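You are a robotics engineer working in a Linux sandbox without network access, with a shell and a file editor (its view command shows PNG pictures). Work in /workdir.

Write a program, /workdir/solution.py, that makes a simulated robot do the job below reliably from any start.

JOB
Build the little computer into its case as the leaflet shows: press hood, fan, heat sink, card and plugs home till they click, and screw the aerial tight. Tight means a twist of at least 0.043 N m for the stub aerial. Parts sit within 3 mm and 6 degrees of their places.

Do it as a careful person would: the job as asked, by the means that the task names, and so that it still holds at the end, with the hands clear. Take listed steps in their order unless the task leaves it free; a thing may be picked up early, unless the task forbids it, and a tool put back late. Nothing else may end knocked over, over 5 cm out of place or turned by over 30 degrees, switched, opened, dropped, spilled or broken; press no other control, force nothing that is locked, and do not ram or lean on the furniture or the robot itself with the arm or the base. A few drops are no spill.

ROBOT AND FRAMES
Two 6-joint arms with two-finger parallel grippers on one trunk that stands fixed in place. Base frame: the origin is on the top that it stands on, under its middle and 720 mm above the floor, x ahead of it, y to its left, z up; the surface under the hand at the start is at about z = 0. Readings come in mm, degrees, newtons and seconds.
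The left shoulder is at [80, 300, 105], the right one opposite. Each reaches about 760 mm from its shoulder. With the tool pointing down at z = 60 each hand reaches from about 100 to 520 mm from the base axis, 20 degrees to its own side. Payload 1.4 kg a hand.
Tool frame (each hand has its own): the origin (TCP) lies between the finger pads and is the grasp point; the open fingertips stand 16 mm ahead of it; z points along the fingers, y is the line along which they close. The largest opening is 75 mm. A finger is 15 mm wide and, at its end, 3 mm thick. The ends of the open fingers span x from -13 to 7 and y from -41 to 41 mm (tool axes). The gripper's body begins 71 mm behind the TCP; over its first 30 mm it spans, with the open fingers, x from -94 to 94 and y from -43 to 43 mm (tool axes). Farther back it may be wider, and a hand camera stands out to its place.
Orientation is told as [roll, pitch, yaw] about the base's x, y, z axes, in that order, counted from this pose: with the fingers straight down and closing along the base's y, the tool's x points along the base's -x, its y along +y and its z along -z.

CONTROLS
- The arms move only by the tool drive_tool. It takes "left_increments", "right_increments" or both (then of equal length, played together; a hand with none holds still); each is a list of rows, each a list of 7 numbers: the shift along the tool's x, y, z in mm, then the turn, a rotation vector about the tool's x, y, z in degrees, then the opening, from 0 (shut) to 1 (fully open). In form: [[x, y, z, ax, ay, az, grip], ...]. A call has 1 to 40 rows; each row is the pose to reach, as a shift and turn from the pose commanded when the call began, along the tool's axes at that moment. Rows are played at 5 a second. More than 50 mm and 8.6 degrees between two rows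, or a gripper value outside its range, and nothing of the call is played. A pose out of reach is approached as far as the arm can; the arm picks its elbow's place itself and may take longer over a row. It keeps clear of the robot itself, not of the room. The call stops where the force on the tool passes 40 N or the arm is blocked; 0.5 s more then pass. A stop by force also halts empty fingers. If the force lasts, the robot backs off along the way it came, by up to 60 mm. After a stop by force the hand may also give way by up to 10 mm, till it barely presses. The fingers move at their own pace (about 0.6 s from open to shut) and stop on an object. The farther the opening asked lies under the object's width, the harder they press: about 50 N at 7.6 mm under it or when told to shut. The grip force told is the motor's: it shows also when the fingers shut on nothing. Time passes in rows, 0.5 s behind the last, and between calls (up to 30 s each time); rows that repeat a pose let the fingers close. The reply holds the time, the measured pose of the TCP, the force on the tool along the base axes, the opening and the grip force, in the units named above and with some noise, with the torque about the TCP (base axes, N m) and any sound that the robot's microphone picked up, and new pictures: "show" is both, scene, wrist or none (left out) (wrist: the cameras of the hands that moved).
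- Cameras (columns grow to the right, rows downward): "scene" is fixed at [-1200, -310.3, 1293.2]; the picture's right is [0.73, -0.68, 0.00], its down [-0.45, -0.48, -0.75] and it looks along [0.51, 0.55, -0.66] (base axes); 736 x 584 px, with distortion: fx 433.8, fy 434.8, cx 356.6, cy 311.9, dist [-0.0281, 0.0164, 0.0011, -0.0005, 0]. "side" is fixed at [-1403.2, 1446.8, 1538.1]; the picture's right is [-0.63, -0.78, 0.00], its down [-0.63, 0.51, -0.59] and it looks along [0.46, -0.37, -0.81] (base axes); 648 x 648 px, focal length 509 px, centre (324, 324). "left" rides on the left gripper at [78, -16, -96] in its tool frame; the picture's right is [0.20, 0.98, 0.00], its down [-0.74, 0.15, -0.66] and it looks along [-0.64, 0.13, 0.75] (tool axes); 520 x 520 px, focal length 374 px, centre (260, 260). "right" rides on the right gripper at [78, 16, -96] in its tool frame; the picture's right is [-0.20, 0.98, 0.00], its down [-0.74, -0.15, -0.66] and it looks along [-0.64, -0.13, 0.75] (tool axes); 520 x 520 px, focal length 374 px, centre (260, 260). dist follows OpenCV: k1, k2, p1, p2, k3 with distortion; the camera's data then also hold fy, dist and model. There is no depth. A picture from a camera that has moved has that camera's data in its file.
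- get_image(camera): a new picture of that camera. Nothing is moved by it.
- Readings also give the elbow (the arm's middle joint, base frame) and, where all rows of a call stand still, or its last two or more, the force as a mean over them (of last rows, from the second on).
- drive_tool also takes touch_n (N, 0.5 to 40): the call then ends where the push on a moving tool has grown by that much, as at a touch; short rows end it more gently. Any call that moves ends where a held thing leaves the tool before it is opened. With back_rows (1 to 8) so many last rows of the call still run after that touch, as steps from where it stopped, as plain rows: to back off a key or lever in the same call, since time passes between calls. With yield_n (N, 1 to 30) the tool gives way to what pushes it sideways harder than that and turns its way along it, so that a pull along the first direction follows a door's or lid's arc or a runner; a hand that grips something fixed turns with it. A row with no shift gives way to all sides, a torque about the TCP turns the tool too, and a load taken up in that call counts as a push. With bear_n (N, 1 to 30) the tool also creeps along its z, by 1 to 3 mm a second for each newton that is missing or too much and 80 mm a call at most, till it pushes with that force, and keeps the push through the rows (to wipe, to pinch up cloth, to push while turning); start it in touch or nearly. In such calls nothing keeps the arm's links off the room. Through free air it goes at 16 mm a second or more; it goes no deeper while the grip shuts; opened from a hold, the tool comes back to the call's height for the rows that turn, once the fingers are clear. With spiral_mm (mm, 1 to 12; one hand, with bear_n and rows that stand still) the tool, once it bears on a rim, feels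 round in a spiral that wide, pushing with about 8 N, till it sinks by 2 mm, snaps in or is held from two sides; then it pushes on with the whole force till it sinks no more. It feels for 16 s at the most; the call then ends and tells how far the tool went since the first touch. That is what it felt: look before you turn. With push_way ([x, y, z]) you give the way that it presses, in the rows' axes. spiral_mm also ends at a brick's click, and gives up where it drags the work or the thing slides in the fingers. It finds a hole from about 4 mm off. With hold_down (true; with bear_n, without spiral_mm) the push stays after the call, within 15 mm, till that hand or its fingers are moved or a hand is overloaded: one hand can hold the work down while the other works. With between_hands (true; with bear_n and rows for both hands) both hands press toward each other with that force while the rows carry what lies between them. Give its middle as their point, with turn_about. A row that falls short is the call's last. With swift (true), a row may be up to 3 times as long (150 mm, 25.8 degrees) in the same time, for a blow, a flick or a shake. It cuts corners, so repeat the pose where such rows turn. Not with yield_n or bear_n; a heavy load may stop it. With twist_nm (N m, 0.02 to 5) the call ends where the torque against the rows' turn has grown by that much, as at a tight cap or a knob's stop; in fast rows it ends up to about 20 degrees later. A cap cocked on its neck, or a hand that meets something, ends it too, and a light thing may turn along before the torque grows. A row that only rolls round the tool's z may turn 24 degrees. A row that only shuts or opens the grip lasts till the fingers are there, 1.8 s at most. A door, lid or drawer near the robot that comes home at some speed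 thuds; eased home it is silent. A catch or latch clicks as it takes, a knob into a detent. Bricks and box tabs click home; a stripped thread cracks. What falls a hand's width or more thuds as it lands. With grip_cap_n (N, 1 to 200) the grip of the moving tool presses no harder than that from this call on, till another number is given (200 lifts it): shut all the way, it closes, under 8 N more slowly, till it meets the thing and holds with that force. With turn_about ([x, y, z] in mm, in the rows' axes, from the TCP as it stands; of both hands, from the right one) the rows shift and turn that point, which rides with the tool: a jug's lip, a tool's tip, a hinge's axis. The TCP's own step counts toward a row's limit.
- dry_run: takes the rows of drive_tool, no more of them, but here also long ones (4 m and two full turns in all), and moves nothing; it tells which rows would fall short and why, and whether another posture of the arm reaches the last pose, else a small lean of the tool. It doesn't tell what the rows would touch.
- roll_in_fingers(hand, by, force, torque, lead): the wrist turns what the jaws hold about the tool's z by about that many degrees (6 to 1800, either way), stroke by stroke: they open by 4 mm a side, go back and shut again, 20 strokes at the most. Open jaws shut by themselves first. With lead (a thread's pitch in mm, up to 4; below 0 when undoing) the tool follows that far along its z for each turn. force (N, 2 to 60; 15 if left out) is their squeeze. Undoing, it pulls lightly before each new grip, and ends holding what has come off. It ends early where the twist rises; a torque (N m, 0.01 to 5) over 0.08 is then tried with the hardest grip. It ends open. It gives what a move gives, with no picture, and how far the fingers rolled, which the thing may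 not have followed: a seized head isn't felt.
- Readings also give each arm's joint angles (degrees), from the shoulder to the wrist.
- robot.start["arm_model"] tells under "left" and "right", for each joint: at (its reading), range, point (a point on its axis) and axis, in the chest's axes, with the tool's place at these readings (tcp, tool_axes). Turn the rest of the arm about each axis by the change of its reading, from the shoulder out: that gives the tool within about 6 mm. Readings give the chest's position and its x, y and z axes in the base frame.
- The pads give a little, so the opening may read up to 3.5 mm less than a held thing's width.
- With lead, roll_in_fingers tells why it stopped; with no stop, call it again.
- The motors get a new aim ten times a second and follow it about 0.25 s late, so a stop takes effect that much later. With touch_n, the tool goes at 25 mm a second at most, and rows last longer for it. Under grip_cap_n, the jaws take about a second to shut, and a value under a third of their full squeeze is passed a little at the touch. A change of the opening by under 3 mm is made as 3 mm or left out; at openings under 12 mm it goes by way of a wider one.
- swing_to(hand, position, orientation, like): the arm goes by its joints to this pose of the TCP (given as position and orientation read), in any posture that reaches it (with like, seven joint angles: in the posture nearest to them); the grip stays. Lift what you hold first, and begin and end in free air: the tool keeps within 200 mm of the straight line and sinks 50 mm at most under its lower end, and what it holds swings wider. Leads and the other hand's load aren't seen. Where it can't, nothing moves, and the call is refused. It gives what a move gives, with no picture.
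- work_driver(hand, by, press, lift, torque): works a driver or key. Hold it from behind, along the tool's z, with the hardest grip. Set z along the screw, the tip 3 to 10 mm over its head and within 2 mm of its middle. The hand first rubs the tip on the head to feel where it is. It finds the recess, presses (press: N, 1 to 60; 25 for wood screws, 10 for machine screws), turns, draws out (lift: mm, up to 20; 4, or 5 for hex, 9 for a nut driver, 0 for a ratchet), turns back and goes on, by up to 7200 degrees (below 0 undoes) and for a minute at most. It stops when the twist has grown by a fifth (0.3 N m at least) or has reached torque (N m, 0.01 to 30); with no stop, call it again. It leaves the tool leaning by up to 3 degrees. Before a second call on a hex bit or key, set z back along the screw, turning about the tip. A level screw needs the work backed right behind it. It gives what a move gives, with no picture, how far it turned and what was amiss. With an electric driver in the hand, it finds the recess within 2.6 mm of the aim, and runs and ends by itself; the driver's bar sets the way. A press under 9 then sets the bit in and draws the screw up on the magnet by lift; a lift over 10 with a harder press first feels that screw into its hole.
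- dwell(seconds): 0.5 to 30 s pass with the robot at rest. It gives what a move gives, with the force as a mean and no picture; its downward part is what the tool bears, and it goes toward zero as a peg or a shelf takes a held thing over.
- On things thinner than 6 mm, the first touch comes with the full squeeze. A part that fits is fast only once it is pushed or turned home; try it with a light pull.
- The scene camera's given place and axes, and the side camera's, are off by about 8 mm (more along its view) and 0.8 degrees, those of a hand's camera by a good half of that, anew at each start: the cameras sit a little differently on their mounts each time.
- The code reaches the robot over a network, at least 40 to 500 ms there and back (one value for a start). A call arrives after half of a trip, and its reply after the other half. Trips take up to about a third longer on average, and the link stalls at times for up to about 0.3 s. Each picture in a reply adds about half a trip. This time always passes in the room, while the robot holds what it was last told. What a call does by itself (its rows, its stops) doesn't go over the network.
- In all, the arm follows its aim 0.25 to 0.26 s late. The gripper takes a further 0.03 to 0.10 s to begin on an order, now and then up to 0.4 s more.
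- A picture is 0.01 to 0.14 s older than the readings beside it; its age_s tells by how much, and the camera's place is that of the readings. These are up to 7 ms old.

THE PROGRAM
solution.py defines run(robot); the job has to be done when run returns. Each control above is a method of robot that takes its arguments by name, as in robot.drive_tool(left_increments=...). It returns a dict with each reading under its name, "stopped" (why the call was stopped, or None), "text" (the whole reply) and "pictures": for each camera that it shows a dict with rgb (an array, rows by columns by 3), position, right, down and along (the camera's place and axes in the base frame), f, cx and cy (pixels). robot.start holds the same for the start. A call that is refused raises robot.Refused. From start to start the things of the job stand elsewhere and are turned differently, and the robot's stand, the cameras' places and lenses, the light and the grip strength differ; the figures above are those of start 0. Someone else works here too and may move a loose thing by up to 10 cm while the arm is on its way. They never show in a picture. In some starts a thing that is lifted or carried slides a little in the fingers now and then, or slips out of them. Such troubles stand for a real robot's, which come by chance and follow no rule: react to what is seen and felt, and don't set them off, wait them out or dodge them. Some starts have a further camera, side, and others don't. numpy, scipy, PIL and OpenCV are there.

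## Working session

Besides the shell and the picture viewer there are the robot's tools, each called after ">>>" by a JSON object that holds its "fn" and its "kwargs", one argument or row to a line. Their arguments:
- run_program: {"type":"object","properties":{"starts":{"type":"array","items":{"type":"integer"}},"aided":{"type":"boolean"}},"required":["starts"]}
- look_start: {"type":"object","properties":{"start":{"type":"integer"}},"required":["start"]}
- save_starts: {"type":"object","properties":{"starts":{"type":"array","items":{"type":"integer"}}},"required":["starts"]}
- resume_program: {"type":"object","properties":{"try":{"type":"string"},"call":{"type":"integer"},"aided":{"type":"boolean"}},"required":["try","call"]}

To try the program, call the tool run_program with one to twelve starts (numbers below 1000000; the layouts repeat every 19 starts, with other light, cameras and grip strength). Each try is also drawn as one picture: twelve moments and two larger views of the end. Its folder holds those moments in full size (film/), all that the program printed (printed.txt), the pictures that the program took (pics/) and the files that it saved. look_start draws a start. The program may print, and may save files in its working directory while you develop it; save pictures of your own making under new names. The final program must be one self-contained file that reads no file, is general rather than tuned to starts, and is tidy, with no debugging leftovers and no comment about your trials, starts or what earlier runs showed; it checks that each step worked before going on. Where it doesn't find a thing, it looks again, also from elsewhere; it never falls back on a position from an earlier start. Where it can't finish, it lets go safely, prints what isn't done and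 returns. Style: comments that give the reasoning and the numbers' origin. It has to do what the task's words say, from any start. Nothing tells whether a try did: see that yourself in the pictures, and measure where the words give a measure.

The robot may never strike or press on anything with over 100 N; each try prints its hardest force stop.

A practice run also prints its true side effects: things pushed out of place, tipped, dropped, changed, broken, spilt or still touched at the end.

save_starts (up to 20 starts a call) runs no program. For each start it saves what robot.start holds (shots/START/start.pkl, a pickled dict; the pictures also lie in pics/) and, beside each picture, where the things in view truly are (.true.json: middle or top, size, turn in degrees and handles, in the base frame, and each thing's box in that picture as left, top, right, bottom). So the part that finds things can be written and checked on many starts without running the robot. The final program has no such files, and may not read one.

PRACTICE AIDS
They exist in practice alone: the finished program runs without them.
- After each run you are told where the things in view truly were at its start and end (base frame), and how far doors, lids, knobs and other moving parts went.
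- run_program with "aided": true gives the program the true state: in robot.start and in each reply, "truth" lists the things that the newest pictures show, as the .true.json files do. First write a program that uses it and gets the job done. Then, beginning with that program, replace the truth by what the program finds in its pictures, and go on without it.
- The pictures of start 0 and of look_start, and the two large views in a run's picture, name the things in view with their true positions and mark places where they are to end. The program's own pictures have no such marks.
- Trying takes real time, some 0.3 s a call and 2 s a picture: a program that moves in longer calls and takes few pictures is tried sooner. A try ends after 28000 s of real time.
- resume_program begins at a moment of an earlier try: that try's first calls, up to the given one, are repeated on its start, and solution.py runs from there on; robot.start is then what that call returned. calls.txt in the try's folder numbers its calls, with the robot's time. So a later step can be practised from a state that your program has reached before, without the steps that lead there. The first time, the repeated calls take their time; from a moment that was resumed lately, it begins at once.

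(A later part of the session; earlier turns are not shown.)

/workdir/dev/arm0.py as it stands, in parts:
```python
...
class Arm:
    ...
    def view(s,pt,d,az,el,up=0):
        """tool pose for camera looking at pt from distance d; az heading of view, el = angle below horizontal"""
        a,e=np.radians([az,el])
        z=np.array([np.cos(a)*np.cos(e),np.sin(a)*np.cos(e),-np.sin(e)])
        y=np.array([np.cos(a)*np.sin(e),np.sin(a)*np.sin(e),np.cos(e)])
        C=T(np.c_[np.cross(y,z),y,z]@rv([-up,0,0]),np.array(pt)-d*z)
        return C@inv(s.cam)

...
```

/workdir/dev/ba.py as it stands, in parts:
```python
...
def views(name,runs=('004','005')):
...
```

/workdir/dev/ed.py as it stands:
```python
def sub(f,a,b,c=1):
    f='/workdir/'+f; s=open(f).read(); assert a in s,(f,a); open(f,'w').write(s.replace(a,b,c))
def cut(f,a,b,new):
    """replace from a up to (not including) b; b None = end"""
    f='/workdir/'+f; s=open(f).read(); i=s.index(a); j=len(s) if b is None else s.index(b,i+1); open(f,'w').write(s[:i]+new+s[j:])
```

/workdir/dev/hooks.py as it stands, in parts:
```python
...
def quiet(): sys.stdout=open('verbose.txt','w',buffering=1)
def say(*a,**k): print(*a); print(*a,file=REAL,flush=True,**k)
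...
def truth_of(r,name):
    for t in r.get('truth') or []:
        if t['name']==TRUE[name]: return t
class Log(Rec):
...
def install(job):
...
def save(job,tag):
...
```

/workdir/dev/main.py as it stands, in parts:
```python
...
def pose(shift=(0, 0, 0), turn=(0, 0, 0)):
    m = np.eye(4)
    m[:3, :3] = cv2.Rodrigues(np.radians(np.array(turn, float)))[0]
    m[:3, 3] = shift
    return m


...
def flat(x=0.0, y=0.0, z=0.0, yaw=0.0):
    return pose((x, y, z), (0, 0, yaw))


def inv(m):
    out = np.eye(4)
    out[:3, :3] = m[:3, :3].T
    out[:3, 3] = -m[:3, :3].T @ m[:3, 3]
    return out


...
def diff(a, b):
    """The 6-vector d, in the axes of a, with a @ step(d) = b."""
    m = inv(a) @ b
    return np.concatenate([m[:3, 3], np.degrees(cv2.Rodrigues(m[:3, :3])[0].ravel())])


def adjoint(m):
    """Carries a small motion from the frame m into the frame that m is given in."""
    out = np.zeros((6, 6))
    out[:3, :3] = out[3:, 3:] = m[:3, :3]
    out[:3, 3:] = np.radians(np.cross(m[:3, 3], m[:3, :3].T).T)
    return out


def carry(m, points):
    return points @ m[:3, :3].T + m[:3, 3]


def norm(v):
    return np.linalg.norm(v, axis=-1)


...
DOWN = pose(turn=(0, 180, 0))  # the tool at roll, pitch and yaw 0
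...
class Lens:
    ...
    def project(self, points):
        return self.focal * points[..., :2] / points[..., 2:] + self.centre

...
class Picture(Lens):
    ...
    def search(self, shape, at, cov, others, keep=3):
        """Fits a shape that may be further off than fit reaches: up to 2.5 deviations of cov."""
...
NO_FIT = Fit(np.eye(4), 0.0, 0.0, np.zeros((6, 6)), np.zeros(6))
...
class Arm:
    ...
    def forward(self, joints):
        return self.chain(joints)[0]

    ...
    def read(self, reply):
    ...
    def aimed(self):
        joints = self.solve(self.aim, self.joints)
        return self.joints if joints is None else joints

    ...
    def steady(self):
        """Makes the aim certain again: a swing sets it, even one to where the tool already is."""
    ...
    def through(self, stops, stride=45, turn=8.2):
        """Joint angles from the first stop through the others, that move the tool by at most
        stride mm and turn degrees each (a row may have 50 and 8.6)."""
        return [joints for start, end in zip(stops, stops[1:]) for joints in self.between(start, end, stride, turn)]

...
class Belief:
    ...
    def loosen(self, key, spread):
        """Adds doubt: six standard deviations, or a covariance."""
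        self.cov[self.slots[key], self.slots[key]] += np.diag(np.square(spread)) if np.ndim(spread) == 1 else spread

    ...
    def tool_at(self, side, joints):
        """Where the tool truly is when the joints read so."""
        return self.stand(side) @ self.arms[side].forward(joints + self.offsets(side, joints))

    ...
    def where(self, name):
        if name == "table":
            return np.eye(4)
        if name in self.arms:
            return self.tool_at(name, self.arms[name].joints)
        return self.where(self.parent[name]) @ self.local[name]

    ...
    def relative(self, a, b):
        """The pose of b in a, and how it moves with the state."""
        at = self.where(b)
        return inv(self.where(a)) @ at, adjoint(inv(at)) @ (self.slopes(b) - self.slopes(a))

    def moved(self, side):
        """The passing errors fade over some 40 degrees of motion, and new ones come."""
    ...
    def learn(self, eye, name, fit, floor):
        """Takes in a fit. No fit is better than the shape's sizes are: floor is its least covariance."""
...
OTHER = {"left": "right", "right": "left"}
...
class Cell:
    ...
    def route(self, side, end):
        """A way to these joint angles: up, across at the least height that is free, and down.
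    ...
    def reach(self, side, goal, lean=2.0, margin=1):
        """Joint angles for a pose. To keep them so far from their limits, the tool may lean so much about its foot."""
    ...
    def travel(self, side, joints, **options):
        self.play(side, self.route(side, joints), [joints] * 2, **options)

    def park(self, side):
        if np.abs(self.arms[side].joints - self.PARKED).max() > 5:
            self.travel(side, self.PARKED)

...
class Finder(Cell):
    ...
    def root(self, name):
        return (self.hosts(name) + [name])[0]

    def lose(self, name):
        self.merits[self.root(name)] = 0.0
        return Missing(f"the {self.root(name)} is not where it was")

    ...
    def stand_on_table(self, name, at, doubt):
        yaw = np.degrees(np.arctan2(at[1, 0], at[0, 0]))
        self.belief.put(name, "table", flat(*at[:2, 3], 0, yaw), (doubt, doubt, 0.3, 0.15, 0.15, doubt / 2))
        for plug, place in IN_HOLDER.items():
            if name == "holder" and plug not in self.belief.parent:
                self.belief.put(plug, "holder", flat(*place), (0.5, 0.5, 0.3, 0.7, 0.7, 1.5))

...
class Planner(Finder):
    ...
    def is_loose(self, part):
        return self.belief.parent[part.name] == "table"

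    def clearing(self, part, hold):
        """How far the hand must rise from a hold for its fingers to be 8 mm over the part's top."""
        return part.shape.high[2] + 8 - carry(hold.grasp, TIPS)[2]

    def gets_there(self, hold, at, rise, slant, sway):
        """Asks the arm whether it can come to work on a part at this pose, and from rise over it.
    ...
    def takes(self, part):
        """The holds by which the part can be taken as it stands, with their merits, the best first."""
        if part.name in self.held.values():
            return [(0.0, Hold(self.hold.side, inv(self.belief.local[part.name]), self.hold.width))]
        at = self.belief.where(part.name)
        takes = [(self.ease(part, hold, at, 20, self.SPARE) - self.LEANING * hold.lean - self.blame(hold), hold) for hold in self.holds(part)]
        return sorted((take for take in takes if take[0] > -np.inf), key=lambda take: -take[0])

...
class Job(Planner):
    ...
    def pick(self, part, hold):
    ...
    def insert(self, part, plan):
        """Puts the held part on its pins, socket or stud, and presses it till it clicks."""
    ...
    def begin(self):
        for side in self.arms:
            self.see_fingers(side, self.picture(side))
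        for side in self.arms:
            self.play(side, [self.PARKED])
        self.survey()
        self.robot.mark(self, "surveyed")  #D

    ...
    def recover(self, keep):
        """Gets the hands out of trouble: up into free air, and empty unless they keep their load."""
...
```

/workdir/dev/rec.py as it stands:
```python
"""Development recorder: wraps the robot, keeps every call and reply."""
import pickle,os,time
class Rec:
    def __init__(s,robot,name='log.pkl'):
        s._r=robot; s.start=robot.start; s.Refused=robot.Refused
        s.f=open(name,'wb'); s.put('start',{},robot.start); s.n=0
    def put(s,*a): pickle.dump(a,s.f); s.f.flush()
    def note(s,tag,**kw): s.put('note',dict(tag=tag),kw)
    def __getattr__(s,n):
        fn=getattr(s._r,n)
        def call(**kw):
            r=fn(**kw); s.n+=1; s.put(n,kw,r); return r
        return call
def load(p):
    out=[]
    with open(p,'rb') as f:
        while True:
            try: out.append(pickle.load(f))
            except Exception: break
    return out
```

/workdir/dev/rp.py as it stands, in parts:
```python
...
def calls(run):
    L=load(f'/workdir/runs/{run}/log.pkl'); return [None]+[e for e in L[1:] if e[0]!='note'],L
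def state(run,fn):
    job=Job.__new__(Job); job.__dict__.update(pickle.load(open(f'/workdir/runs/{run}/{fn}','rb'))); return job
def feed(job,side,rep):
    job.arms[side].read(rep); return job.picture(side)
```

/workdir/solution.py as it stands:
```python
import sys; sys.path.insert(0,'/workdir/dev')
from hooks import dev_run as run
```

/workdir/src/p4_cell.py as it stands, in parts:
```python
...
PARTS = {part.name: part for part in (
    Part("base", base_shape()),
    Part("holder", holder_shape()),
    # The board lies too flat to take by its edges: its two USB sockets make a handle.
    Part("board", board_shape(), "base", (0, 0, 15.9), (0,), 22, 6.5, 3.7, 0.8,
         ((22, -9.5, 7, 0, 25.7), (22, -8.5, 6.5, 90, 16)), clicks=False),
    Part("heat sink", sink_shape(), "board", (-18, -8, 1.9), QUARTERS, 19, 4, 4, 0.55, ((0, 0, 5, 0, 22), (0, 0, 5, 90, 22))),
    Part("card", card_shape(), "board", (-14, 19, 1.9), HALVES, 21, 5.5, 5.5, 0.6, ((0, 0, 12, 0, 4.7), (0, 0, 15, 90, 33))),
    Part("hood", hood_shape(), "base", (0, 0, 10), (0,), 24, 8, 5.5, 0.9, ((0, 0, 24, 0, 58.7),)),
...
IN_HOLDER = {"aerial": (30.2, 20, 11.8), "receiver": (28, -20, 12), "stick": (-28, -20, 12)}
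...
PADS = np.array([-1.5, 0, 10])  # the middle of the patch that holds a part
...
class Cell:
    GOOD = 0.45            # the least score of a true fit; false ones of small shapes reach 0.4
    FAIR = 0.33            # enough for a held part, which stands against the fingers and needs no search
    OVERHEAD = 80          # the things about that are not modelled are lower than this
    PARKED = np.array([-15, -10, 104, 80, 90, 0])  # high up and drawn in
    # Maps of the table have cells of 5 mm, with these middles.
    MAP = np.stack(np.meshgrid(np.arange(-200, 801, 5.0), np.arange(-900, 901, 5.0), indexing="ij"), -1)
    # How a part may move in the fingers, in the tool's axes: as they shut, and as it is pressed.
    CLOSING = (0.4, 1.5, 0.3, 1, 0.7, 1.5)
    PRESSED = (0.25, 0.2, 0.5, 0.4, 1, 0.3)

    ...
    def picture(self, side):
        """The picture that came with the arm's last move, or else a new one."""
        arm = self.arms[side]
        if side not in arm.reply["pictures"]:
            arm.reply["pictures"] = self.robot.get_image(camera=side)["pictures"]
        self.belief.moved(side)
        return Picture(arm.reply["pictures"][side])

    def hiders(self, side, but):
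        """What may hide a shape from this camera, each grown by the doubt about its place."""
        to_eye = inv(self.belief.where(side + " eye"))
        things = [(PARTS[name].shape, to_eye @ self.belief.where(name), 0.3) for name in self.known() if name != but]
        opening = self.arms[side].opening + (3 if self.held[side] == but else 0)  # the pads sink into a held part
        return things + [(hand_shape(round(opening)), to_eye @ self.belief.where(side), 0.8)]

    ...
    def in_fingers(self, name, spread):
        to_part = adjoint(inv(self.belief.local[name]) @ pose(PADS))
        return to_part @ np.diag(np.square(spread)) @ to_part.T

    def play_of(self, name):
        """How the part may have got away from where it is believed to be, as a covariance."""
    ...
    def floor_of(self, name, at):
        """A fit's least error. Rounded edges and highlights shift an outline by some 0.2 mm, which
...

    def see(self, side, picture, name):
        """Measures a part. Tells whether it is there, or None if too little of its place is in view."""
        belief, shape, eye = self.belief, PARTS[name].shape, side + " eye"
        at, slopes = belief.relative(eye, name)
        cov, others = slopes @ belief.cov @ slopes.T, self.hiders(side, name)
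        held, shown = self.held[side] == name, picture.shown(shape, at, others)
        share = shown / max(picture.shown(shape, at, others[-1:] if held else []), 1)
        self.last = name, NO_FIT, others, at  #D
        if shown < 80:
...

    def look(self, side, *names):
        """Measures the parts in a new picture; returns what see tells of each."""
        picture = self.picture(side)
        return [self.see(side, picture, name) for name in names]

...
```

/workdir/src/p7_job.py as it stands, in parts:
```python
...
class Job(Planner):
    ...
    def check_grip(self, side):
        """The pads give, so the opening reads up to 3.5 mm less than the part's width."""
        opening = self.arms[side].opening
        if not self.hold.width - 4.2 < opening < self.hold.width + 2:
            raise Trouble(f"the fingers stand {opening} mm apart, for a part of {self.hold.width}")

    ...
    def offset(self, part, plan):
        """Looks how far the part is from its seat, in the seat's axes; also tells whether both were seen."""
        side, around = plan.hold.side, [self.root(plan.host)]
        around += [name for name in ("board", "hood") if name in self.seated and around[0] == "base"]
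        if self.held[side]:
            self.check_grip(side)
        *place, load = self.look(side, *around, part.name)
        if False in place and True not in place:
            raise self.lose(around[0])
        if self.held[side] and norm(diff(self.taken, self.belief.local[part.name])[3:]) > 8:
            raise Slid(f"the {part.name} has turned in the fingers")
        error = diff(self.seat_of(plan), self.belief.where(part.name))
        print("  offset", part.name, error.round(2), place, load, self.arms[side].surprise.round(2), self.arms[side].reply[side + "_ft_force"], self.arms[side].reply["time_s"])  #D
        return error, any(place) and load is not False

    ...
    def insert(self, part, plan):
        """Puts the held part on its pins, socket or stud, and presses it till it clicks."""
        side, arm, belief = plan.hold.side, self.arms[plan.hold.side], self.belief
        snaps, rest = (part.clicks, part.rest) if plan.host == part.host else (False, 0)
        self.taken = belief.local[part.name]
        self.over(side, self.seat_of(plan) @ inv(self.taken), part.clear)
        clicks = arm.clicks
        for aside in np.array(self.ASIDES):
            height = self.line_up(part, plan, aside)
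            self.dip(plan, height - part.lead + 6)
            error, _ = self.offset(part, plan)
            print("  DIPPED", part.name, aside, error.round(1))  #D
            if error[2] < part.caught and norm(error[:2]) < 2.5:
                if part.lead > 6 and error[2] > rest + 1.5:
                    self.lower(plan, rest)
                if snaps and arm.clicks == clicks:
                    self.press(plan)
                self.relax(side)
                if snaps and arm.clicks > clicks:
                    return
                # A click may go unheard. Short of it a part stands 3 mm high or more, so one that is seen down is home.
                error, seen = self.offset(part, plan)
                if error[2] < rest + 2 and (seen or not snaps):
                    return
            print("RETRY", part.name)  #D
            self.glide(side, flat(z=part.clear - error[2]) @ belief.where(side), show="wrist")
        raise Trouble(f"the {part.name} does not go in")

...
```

```bash
cd /workdir/dev; cat probe2.py | head -40; cat viz.py; cat > _e.py <<'EOF'
from ed import *
J='src/p7_job.py'
sub(J,'''        for aside in np.array(self.ASIDES):
''','''        # Seen from low down, a slim upright part measures up to 1.3 mm further from the camera than it is.
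        eye = carry(inv(self.taken), belief.local[side + " eye"][:3, 3])
        bias = np.interp(np.degrees(np.arctan2(eye[2], norm(eye[:2]))), (45, 66), (1.3, 0)) * (part.name in IN_HOLDER)
        for aside in np.array(self.ASIDES) - (bias, 0):
''')
sub(J,'norm(error[:2]) < 2.5:\n                if part.lead','norm(error[:2]) < 4:\n                if part.lead')
sub(J,'opening < self.hold.width + 2:','opening < self.hold.width + 3.5:')
sub(J,'''        side, around = plan.hold.side, [self.root(plan.host)]
        around += [name for name in ("board", "hood") if name in self.seated and around[0] == "base"]
''','''        side, root = plan.hold.side, self.root(plan.host)
        around = [name for name in ("hood", root, "board") if name == root or root == "base" and name in self.seated]
''')
sub(J,'raise self.lose(around[0])','raise self.lose(root)')
C='src/p4_cell.py'
sub(C,'((0, 0, 12, 0, 4.7), (0, 0, 15, 90, 33))','((0, 0, 14, 0, 4.7), (0, 0, 15, 90, 33))')
cut(C,'    def see(self','    def look(self','''    def escapes(self, name):
        """Larger moves than play_of allows: a held part swings about the closing line, and one in
        the holder may have been tipped till it leans on its socket or peg, at 12 degrees."""
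        if self.belief.parent[name] in self.arms:
            local = self.belief.local[name]
            return [inv(local) @ pose(PADS, (0, angle, 0)) @ pose(-PADS) @ local for angle in range(-56, 57, 7)]
        tips = [tip for tip in itertools.product(range(-12, 13, 6), repeat=2) if norm(tip) < 14]
        return [pose((0, 0, 3), (*tip, 0)) @ flat(z=-3) for tip in tips] if self.belief.parent[name] == "holder" else []

    def see_wide(self, picture, name, at, cov, others, fit):
        """Searches further afield, and takes a clearly better fit to mean that the part has moved."""
        belief, shape = self.belief, PARTS[name].shape
        mover = "base" if name in self.seated else name  # what is in its place moves only with the case
        held = belief.parent[name] in self.arms
        moves, play = self.escapes(name) if fit.score < (self.FAIR if held else 0.55) else [], self.play_of(mover)
        if moves:
            play = play + (self.in_fingers(name, (2, 0, 0, 0, 3, 0)) if held else np.diag([0, 0, 0, 4, 4, 0]))
        across = adjoint(belief.relative(name, mover)[0])
        found = [(picture.search(shape, at @ move, cov + across @ play @ across.T, others), move) for move in [np.eye(4)] + moves]
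        wide, move = max(found, key=lambda pair: pair[0].score)
        before, after = (picture.project(carry(m, shape.sparse)) for m in (at, wide.at))
        if wide.score < max(fit.score + 0.07, self.GOOD) or wide.pixels < 0.6 * fit.pixels or norm(after - before).mean() < 1.5:
            return fit
        belief.local[name] = belief.local[name] @ move
        belief.loosen(mover, play)
        self.stirred.add(name)
        print("   WIDE", name)  #D
        return wide

    def see(self, side, picture, name):
        """Measures a part. Tells whether it is there, or None if too little of its place is in view."""
        belief, shape, eye = self.belief, PARTS[name].shape, side + " eye"
        at, slopes = belief.relative(eye, name)
        cov, others = slopes @ belief.cov @ slopes.T, self.hiders(side, name)
        held, shown = self.held[side] == name, picture.shown(shape, at, others)
        share = shown / max(picture.shown(shape, at, others[-1:] if held else []), 1)
        self.last = name, NO_FIT, others, at  #D
        if shown < 80:
            return None
        fit = picture.search(shape, at, cov + np.diag([0.04] * 6), others, keep=2)
        # Partly hidden, a small part can be taken for one that is further off and tilted.
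        measurable = share > 0.85 or not held
        if fit.score < 0.75 and measurable and (name not in self.seated or name == "hood"):
            fit = self.see_wide(picture, name, at, cov, others, fit)
        self.last = name, fit, others, at  #D
        if fit.score < (self.FAIR if held or name in self.seated and name == "aerial" else self.GOOD):
            return False if share > 0.3 else None
        # A held part shows the same side in every picture: a second look would only repeat the errors.
        if not held or name in self.stirred and measurable:
            belief.learn(eye, name, fit, self.floor_of(name, at))
            self.stirred.discard(name)
        return True

''')
sub(C,'(self.FAIR if held or name in self.seated and name == "aerial" else self.GOOD)','(self.FAIR if held or name == "aerial" else self.GOOD)')
sub(C,"# enough for a held part, which stands against the fingers and needs no search","# enough for a held part and the dark aerial: they often stand against something as dark")
EOF
python _e.py && python build.py dev; cat > _t.py <<'EOF'
from rp import *
import hooks
def rerun(run,st,side,ns,names,held=None):
    C,L=calls(run); job=state(run,st)
    for n in ns:
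        pic=feed(job,side,C[n][2])
        for nm in names:
            ok=job.see(side,pic,nm); print(n,nm,ok,round(job.last[1].score,2),job.belief.local[nm][:3,3].round(1),diff(np.eye(4),job.belief.local[nm])[3:].round(1))
import glob
print(sorted(map(os.path.basename,glob.glob('/workdir/runs/028_start221/state*')))); print(sorted(map(os.path.basename,glob.glob('/workdir/runs/028_start218/state*'))))
g=lambda r,t: os.path.basename(glob.glob(f'/workdir/runs/{r}/state*{t}.pkl')[-1])
rerun('028_start221',g('028_start221','rece_done'),'right',(792,795),('holder','stick'))
rerun('028_start218',g('028_start218','fan_done'),'right',(590,593,596),('holder','aerial'))
rerun('028_start221',g('028_start221','stic_picked'),'right',(842,845,848,851),('hood','base','board'))
EOF
time python _t.py
```

```text
import sys,time; sys.path.insert(0,'/workdir/dev')
from hooks import *
def run(robot):
    quiet(); robot=Log(robot); job=restore(robot,'/workdir/runs/025_start88/state_278_heat_done.pkl')
    b=job.belief; part=PARTS['card']; at=b.where('card')
    for s in job.arms: job.park(s)
    for skew in (-30,-20,-10,0,10,20,30):
        line=f'skew {skew}: '
        for lean in (0,10,15,20,24,28,35):
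            tips=flat(0,0,12+6.3*np.sin(np.radians(lean)),skew)
            best=''
            for flip in (0,180):
                g=tips@flat(yaw=flip)@DOWN@pose(turn=(0,-lean,0))@pose(-TIPS)
                for sg in (1,-1):
                    g=tips@flat(yaw=flip)@DOWN@pose(turn=(0,sg*lean,0))@pose(-TIPS)
                    t=at@g
                    if t[1,0]>0 or t[2,0]<-0.01: continue
                    h=Hold('right',g,4.7,lean); e=job.ease(part,h,at,20,24)
                    ok=[w for w in (0.7,0.35,0.1) if job.gets_there(h,at,job.clearing(part,h),True,w)]
                    best=f'{e:5.1f}/{max(ok,default=0):4}'
            line+=f' L{lean} {best}'
        say(line)
    # handover
    A,B='left','right'
    toolA=pose((300,0,230))@flat(yaw=-70)@pose(turn=(0,-90,0))@DOWN
    say(toolA.round(2))
    for roll in (0,90):
        j=b.joints_for(A,toolA@flat(yaw=roll),np.array([-50,20,110,-20,90,0.]))
        say('A joints',j)
        job.arms[A].grip=0.25
        job.play(A,[j]*3,show='both')
        T=b.where(A)
        for lean in (0,20,35):
            line=f'roll {roll} lean {lean}: '
            for yaw in (0,45,90,135,180):
                far=None
                for d in (80,60,45,30,20,10,0):
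                    tb=pose(carry(T,TIPS))@flat(yaw=70)@pose(turn=(0,-lean,0))@flat(yaw=yaw-70)@DOWN@pose(-TIPS-(0,0,d))
                    jb=b.joints_for(B,tb)
                    if jb is None or job.arms[B].slack(jb)<0: continue
import sys; sys.path.insert(0,'/workdir/dev')
from main import *
from sheet import sheet
np.set_printoptions(precision=2,suppress=True,linewidth=190)
COLS=[(0,255,255),(255,0,255),(0,255,0),(0,0,255),(255,255,0),(255,128,0),(255,255,255)]*3
def draw(pic,items,scale=2,pad=14,box=None,gain=1.5,text='',size=None):
    """items: (shape, at, others)"""
    uvs=[pic.lines(s,at,pic.visible(s,at,o))[1] for s,at,o in items]
    al=np.concatenate(uvs+[np.zeros((0,2))])
    if box is None and len(al):
        lo=np.maximum(al.min(0).astype(int)-pad,0); hi=np.minimum(al.max(0).astype(int)+pad,520)
    else:
        box=box or (0,0,520,520); lo,hi=np.array(box[:2]),np.array(box[2:])
    if size: scale=min(size/max(hi-lo),6)
    im=pic.rgb[lo[1]:hi[1],lo[0]:hi[0],::-1]
    im=cv2.resize((255*(im/255.)**(1/gain)).astype(np.uint8),None,fx=scale,fy=scale,interpolation=cv2.INTER_CUBIC)
    for uv,col in zip(uvs,COLS):
        for u,v in np.round((uv-lo+.5)*scale-.5).astype(int):
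            if u>=0 and v>=0: im[v:v+1+(scale>3),u:u+1+(scale>3)]=col
    im=np.ascontiguousarray(im[::-1,::-1])
    for i,t in enumerate(text.split('\n')):
        cv2.putText(im,t,(3,14+15*i),0,.45,(0,0,0),3); cv2.putText(im,t,(3,14+15*i),0,.45,(255,255,255),1)
    return im
['state_091_surveyed.pkl', 'state_239_boar_picked.pkl', 'state_278_boar_picked.pkl', 'state_297_boar_done.pkl', 'state_317_heat_picked.pkl', 'state_347_heat_done.pkl', 'state_456_card_picked.pkl', 'state_495_card_picked.pkl', 'state_522_card_done.pkl', 'state_542_hood_picked.pkl', 'state_563_hood_done.pkl', 'state_586_fan_picked.pkl', 'state_607_fan_done.pkl', 'state_627_aeri_picked.pkl', 'state_650_aeri_done.pkl', 'state_757_rece_picked.pkl', 'state_780_rece_done.pkl', 'state_839_stic_picked.pkl', 'state_964_stic_done.pkl']
['state_049_surveyed.pkl', 'state_072_boar_picked.pkl', 'state_094_boar_done.pkl', 'state_143_heat_picked.pkl', 'state_179_heat_picked.pkl', 'state_203_heat_done.pkl', 'state_353_card_picked.pkl', 'state_389_card_picked.pkl', 'state_419_card_done.pkl', 'state_439_hood_picked.pkl', 'state_464_hood_done.pkl', 'state_560_fan_picked.pkl', 'state_578_fan_done.pkl', 'state_601_aeri_picked.pkl', 'state_662_aeri_picked.pkl', 'state_751_aeri_picked.pkl', 'state_785_aeri_done.pkl', 'state_906_rece_picked.pkl', 'state_929_rece_done.pkl', 'state_952_stic_picked.pkl', 'state_984_stic_done.pkl']
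792 holder True 0.71 [ 278.7 -184.3   -0.5] [  0.2  -0.3 -94.8]
   WIDE stick
792 stick True 0.79 [-29.1 -20.4  11.2] [-11.8   0.1   1.5]
795 holder True 0.76 [ 278.8 -184.3   -0.6] [  0.1  -0.3 -94.8]
795 stick True 0.79 [-29.7 -20.5  10.4] [-11.7   0.3   1.9]
590 holder True 0.53 [ 216.2 -161.5   -0.1] [ -0.2   0.1 -83.1]
   WIDE aerial
590 aerial True 0.65 [30.6 19.7 12.6] [ 4.9 -9.   0.5]
593 holder True 0.53 [ 216.3 -161.5   -0.2] [ -0.2   0.1 -83.1]
593 aerial True 0.66 [30.4 19.9 13.2] [ 4.9 -9.   0.5]
596 holder True 0.52 [ 216.3 -161.6   -0.2] [ -0.1   0.1 -83.1]
596 aerial True 0.66 [30.3 20.  13.3] [ 4.9 -9.   0.5]
842 hood True 0.77 [-0.1 -0.1  9.9] [-0.1  0.2 -0.1]
842 base True 0.81 [188.4  33.7   0.4] [  0.2   0.2 177.8]
842 board True 0.51 [-0.1 -0.5 15.8] [ 0.1 -0.1 -0.1]
845 hood True 0.74 [-0.1 -0.1 10. ] [-0.1  0.2 -0.1]
845 base True 0.83 [188.3  33.3   0.3] [  0.2   0.1 177.9]
845 board True 0.51 [-0.1 -0.5 15.8] [ 0.1 -0.1 -0.1]
848 hood True 0.74 [-0.1 -0.1 10. ] [-0.1  0.2 -0.1]
848 base True 0.85 [188.2  33.2   0.3] [  0.2   0.1 177.9]
848 board True 0.47 [-0.1 -0.4 15.8] [ 0.1 -0.1 -0.1]
851 hood True 0.71 [-0.1 -0.1 10. ] [-0.1  0.2 -0.1]
851 base True 0.87 [188.   33.1   0.3] [  0.2   0.1 177.9]
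851 board None 0.43 [-0.1 -0.4 15.8] [ 0.1 -0.1 -0.1]
real	0m5.737s
user	0m6.824s
sys	0m0.451s
```

```bash
cd /workdir/dev; cat > probe3.py <<'EOF'
"""Drops each part mid-carry and photographs it."""
import sys,time,random; sys.path.insert(0,'/workdir/dev')
from hooks import *
def peer(job,point,turn):
    b=job.belief
    for side in sorted(job.arms,key=lambda s:norm(point-b.where(s+' foot')[:2,3])):
        out=point-b.where(side+' foot')[:2,3]
        for lean in (0,15,30,-15,45):
            goal=flat(*point,0,np.degrees(np.arctan2(out[1],out[0])))@pose(turn=(0,-lean,0))@flat(z=110,yaw=turn)@DOWN
            try:
                j=job.reach(side,goal,2,3); job.park(OTHER[side]); job.travel(side,j,grip=1,show='wrist'); return side
            except Trouble: pass
def run(robot):
    quiet(); robot=Log(robot); job=Job(robot); install(job); job.begin(); b=job.belief
    for name in ('aerial','receiver','stick','heat sink','card','fan','board','hood'):
        part=PARTS[name]
        try:
            for s in job.arms: job.park(s)
            hold=next((h for _,h in job.takes(part)[:12] if job.gets_there(h,b.where(name),job.clearing(part,h),job.is_loose(part),.3)),None)
            if hold is None: say(name,'no hold'); continue
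            job.pick(part,hold); side=hold.side; arm=job.arms[side]
            goal=arm.joints.copy(); p=b.where(side)[:2,3]
            for k in range(30):
                q=np.array([random.uniform(200,400),random.uniform(-200,200)+(120 if side=='left' else -120)])
                T=b.where(side).copy(); T[:2,3]=q; T[2,3]=110
                try: stops=job.route(side,job.reach(side,T,25,3)); break
                except Trouble: stops=None
            way=arm.through([arm.aimed()]+stops)[:40]; k=random.randint(1,len(way)-1)
            rows=arm.rows([arm.forward(j) for j in way+way[-1:]*min(3,40-len(way))]); key=side+'_increments'
            for r in rows[key][k:]: r[6]=(hold.width+4)/75
            arm.read(robot.drive_tool(**rows)); arm.grip=(hold.width+4)/75; arm.steady(); z=b.tool_at(side,way[k])[:3,3]
            job.held[side]=None; job.stand_on_table(name,b.where(name),60); job.recover(False)
            r=robot.dwell(seconds=3); t=truth_of(robot.get_image(camera='scene'),name) or truth_of(r,name)
            if t is None:
                s=peer(job,z[:2],0); t=s and truth_of(job.arms[s].reply,name)
            if not t: say(name,'unseen',z.round()); continue
            job.stand_on_table(name,flat(*t['centre'][:2]),60); views=[]
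            for turn in (40,-50):
                s=peer(job,np.array(t['centre'][:2]),turn)
                if s:
                    t=truth_of(job.arms[s].reply,name) or t; b.moved(s)
                    robot.note('drop',name=name,side=s,truth=t,eye=b.where(s+' eye'),pic=job.arms[s].reply['pictures'][s],n=robot.n); views.append(robot.n)
            say(name,'from',z.round(),'to',t['centre'],'tilt',t['tilt'],'dist',round(norm(z[:2]-t['centre'][:2])),views)
            save(job,'drop_'+name[:4])
        except Trouble as e:
            say(name,'trouble',e)
            try: job.held={s:None for s in job.arms}; job.recover(False)
            except Trouble: pass
EOF
echo "import sys; sys.path.insert(0,'/workdir/dev')
from probe3 import run" > ../solution.py
```

```text
(no output)
```

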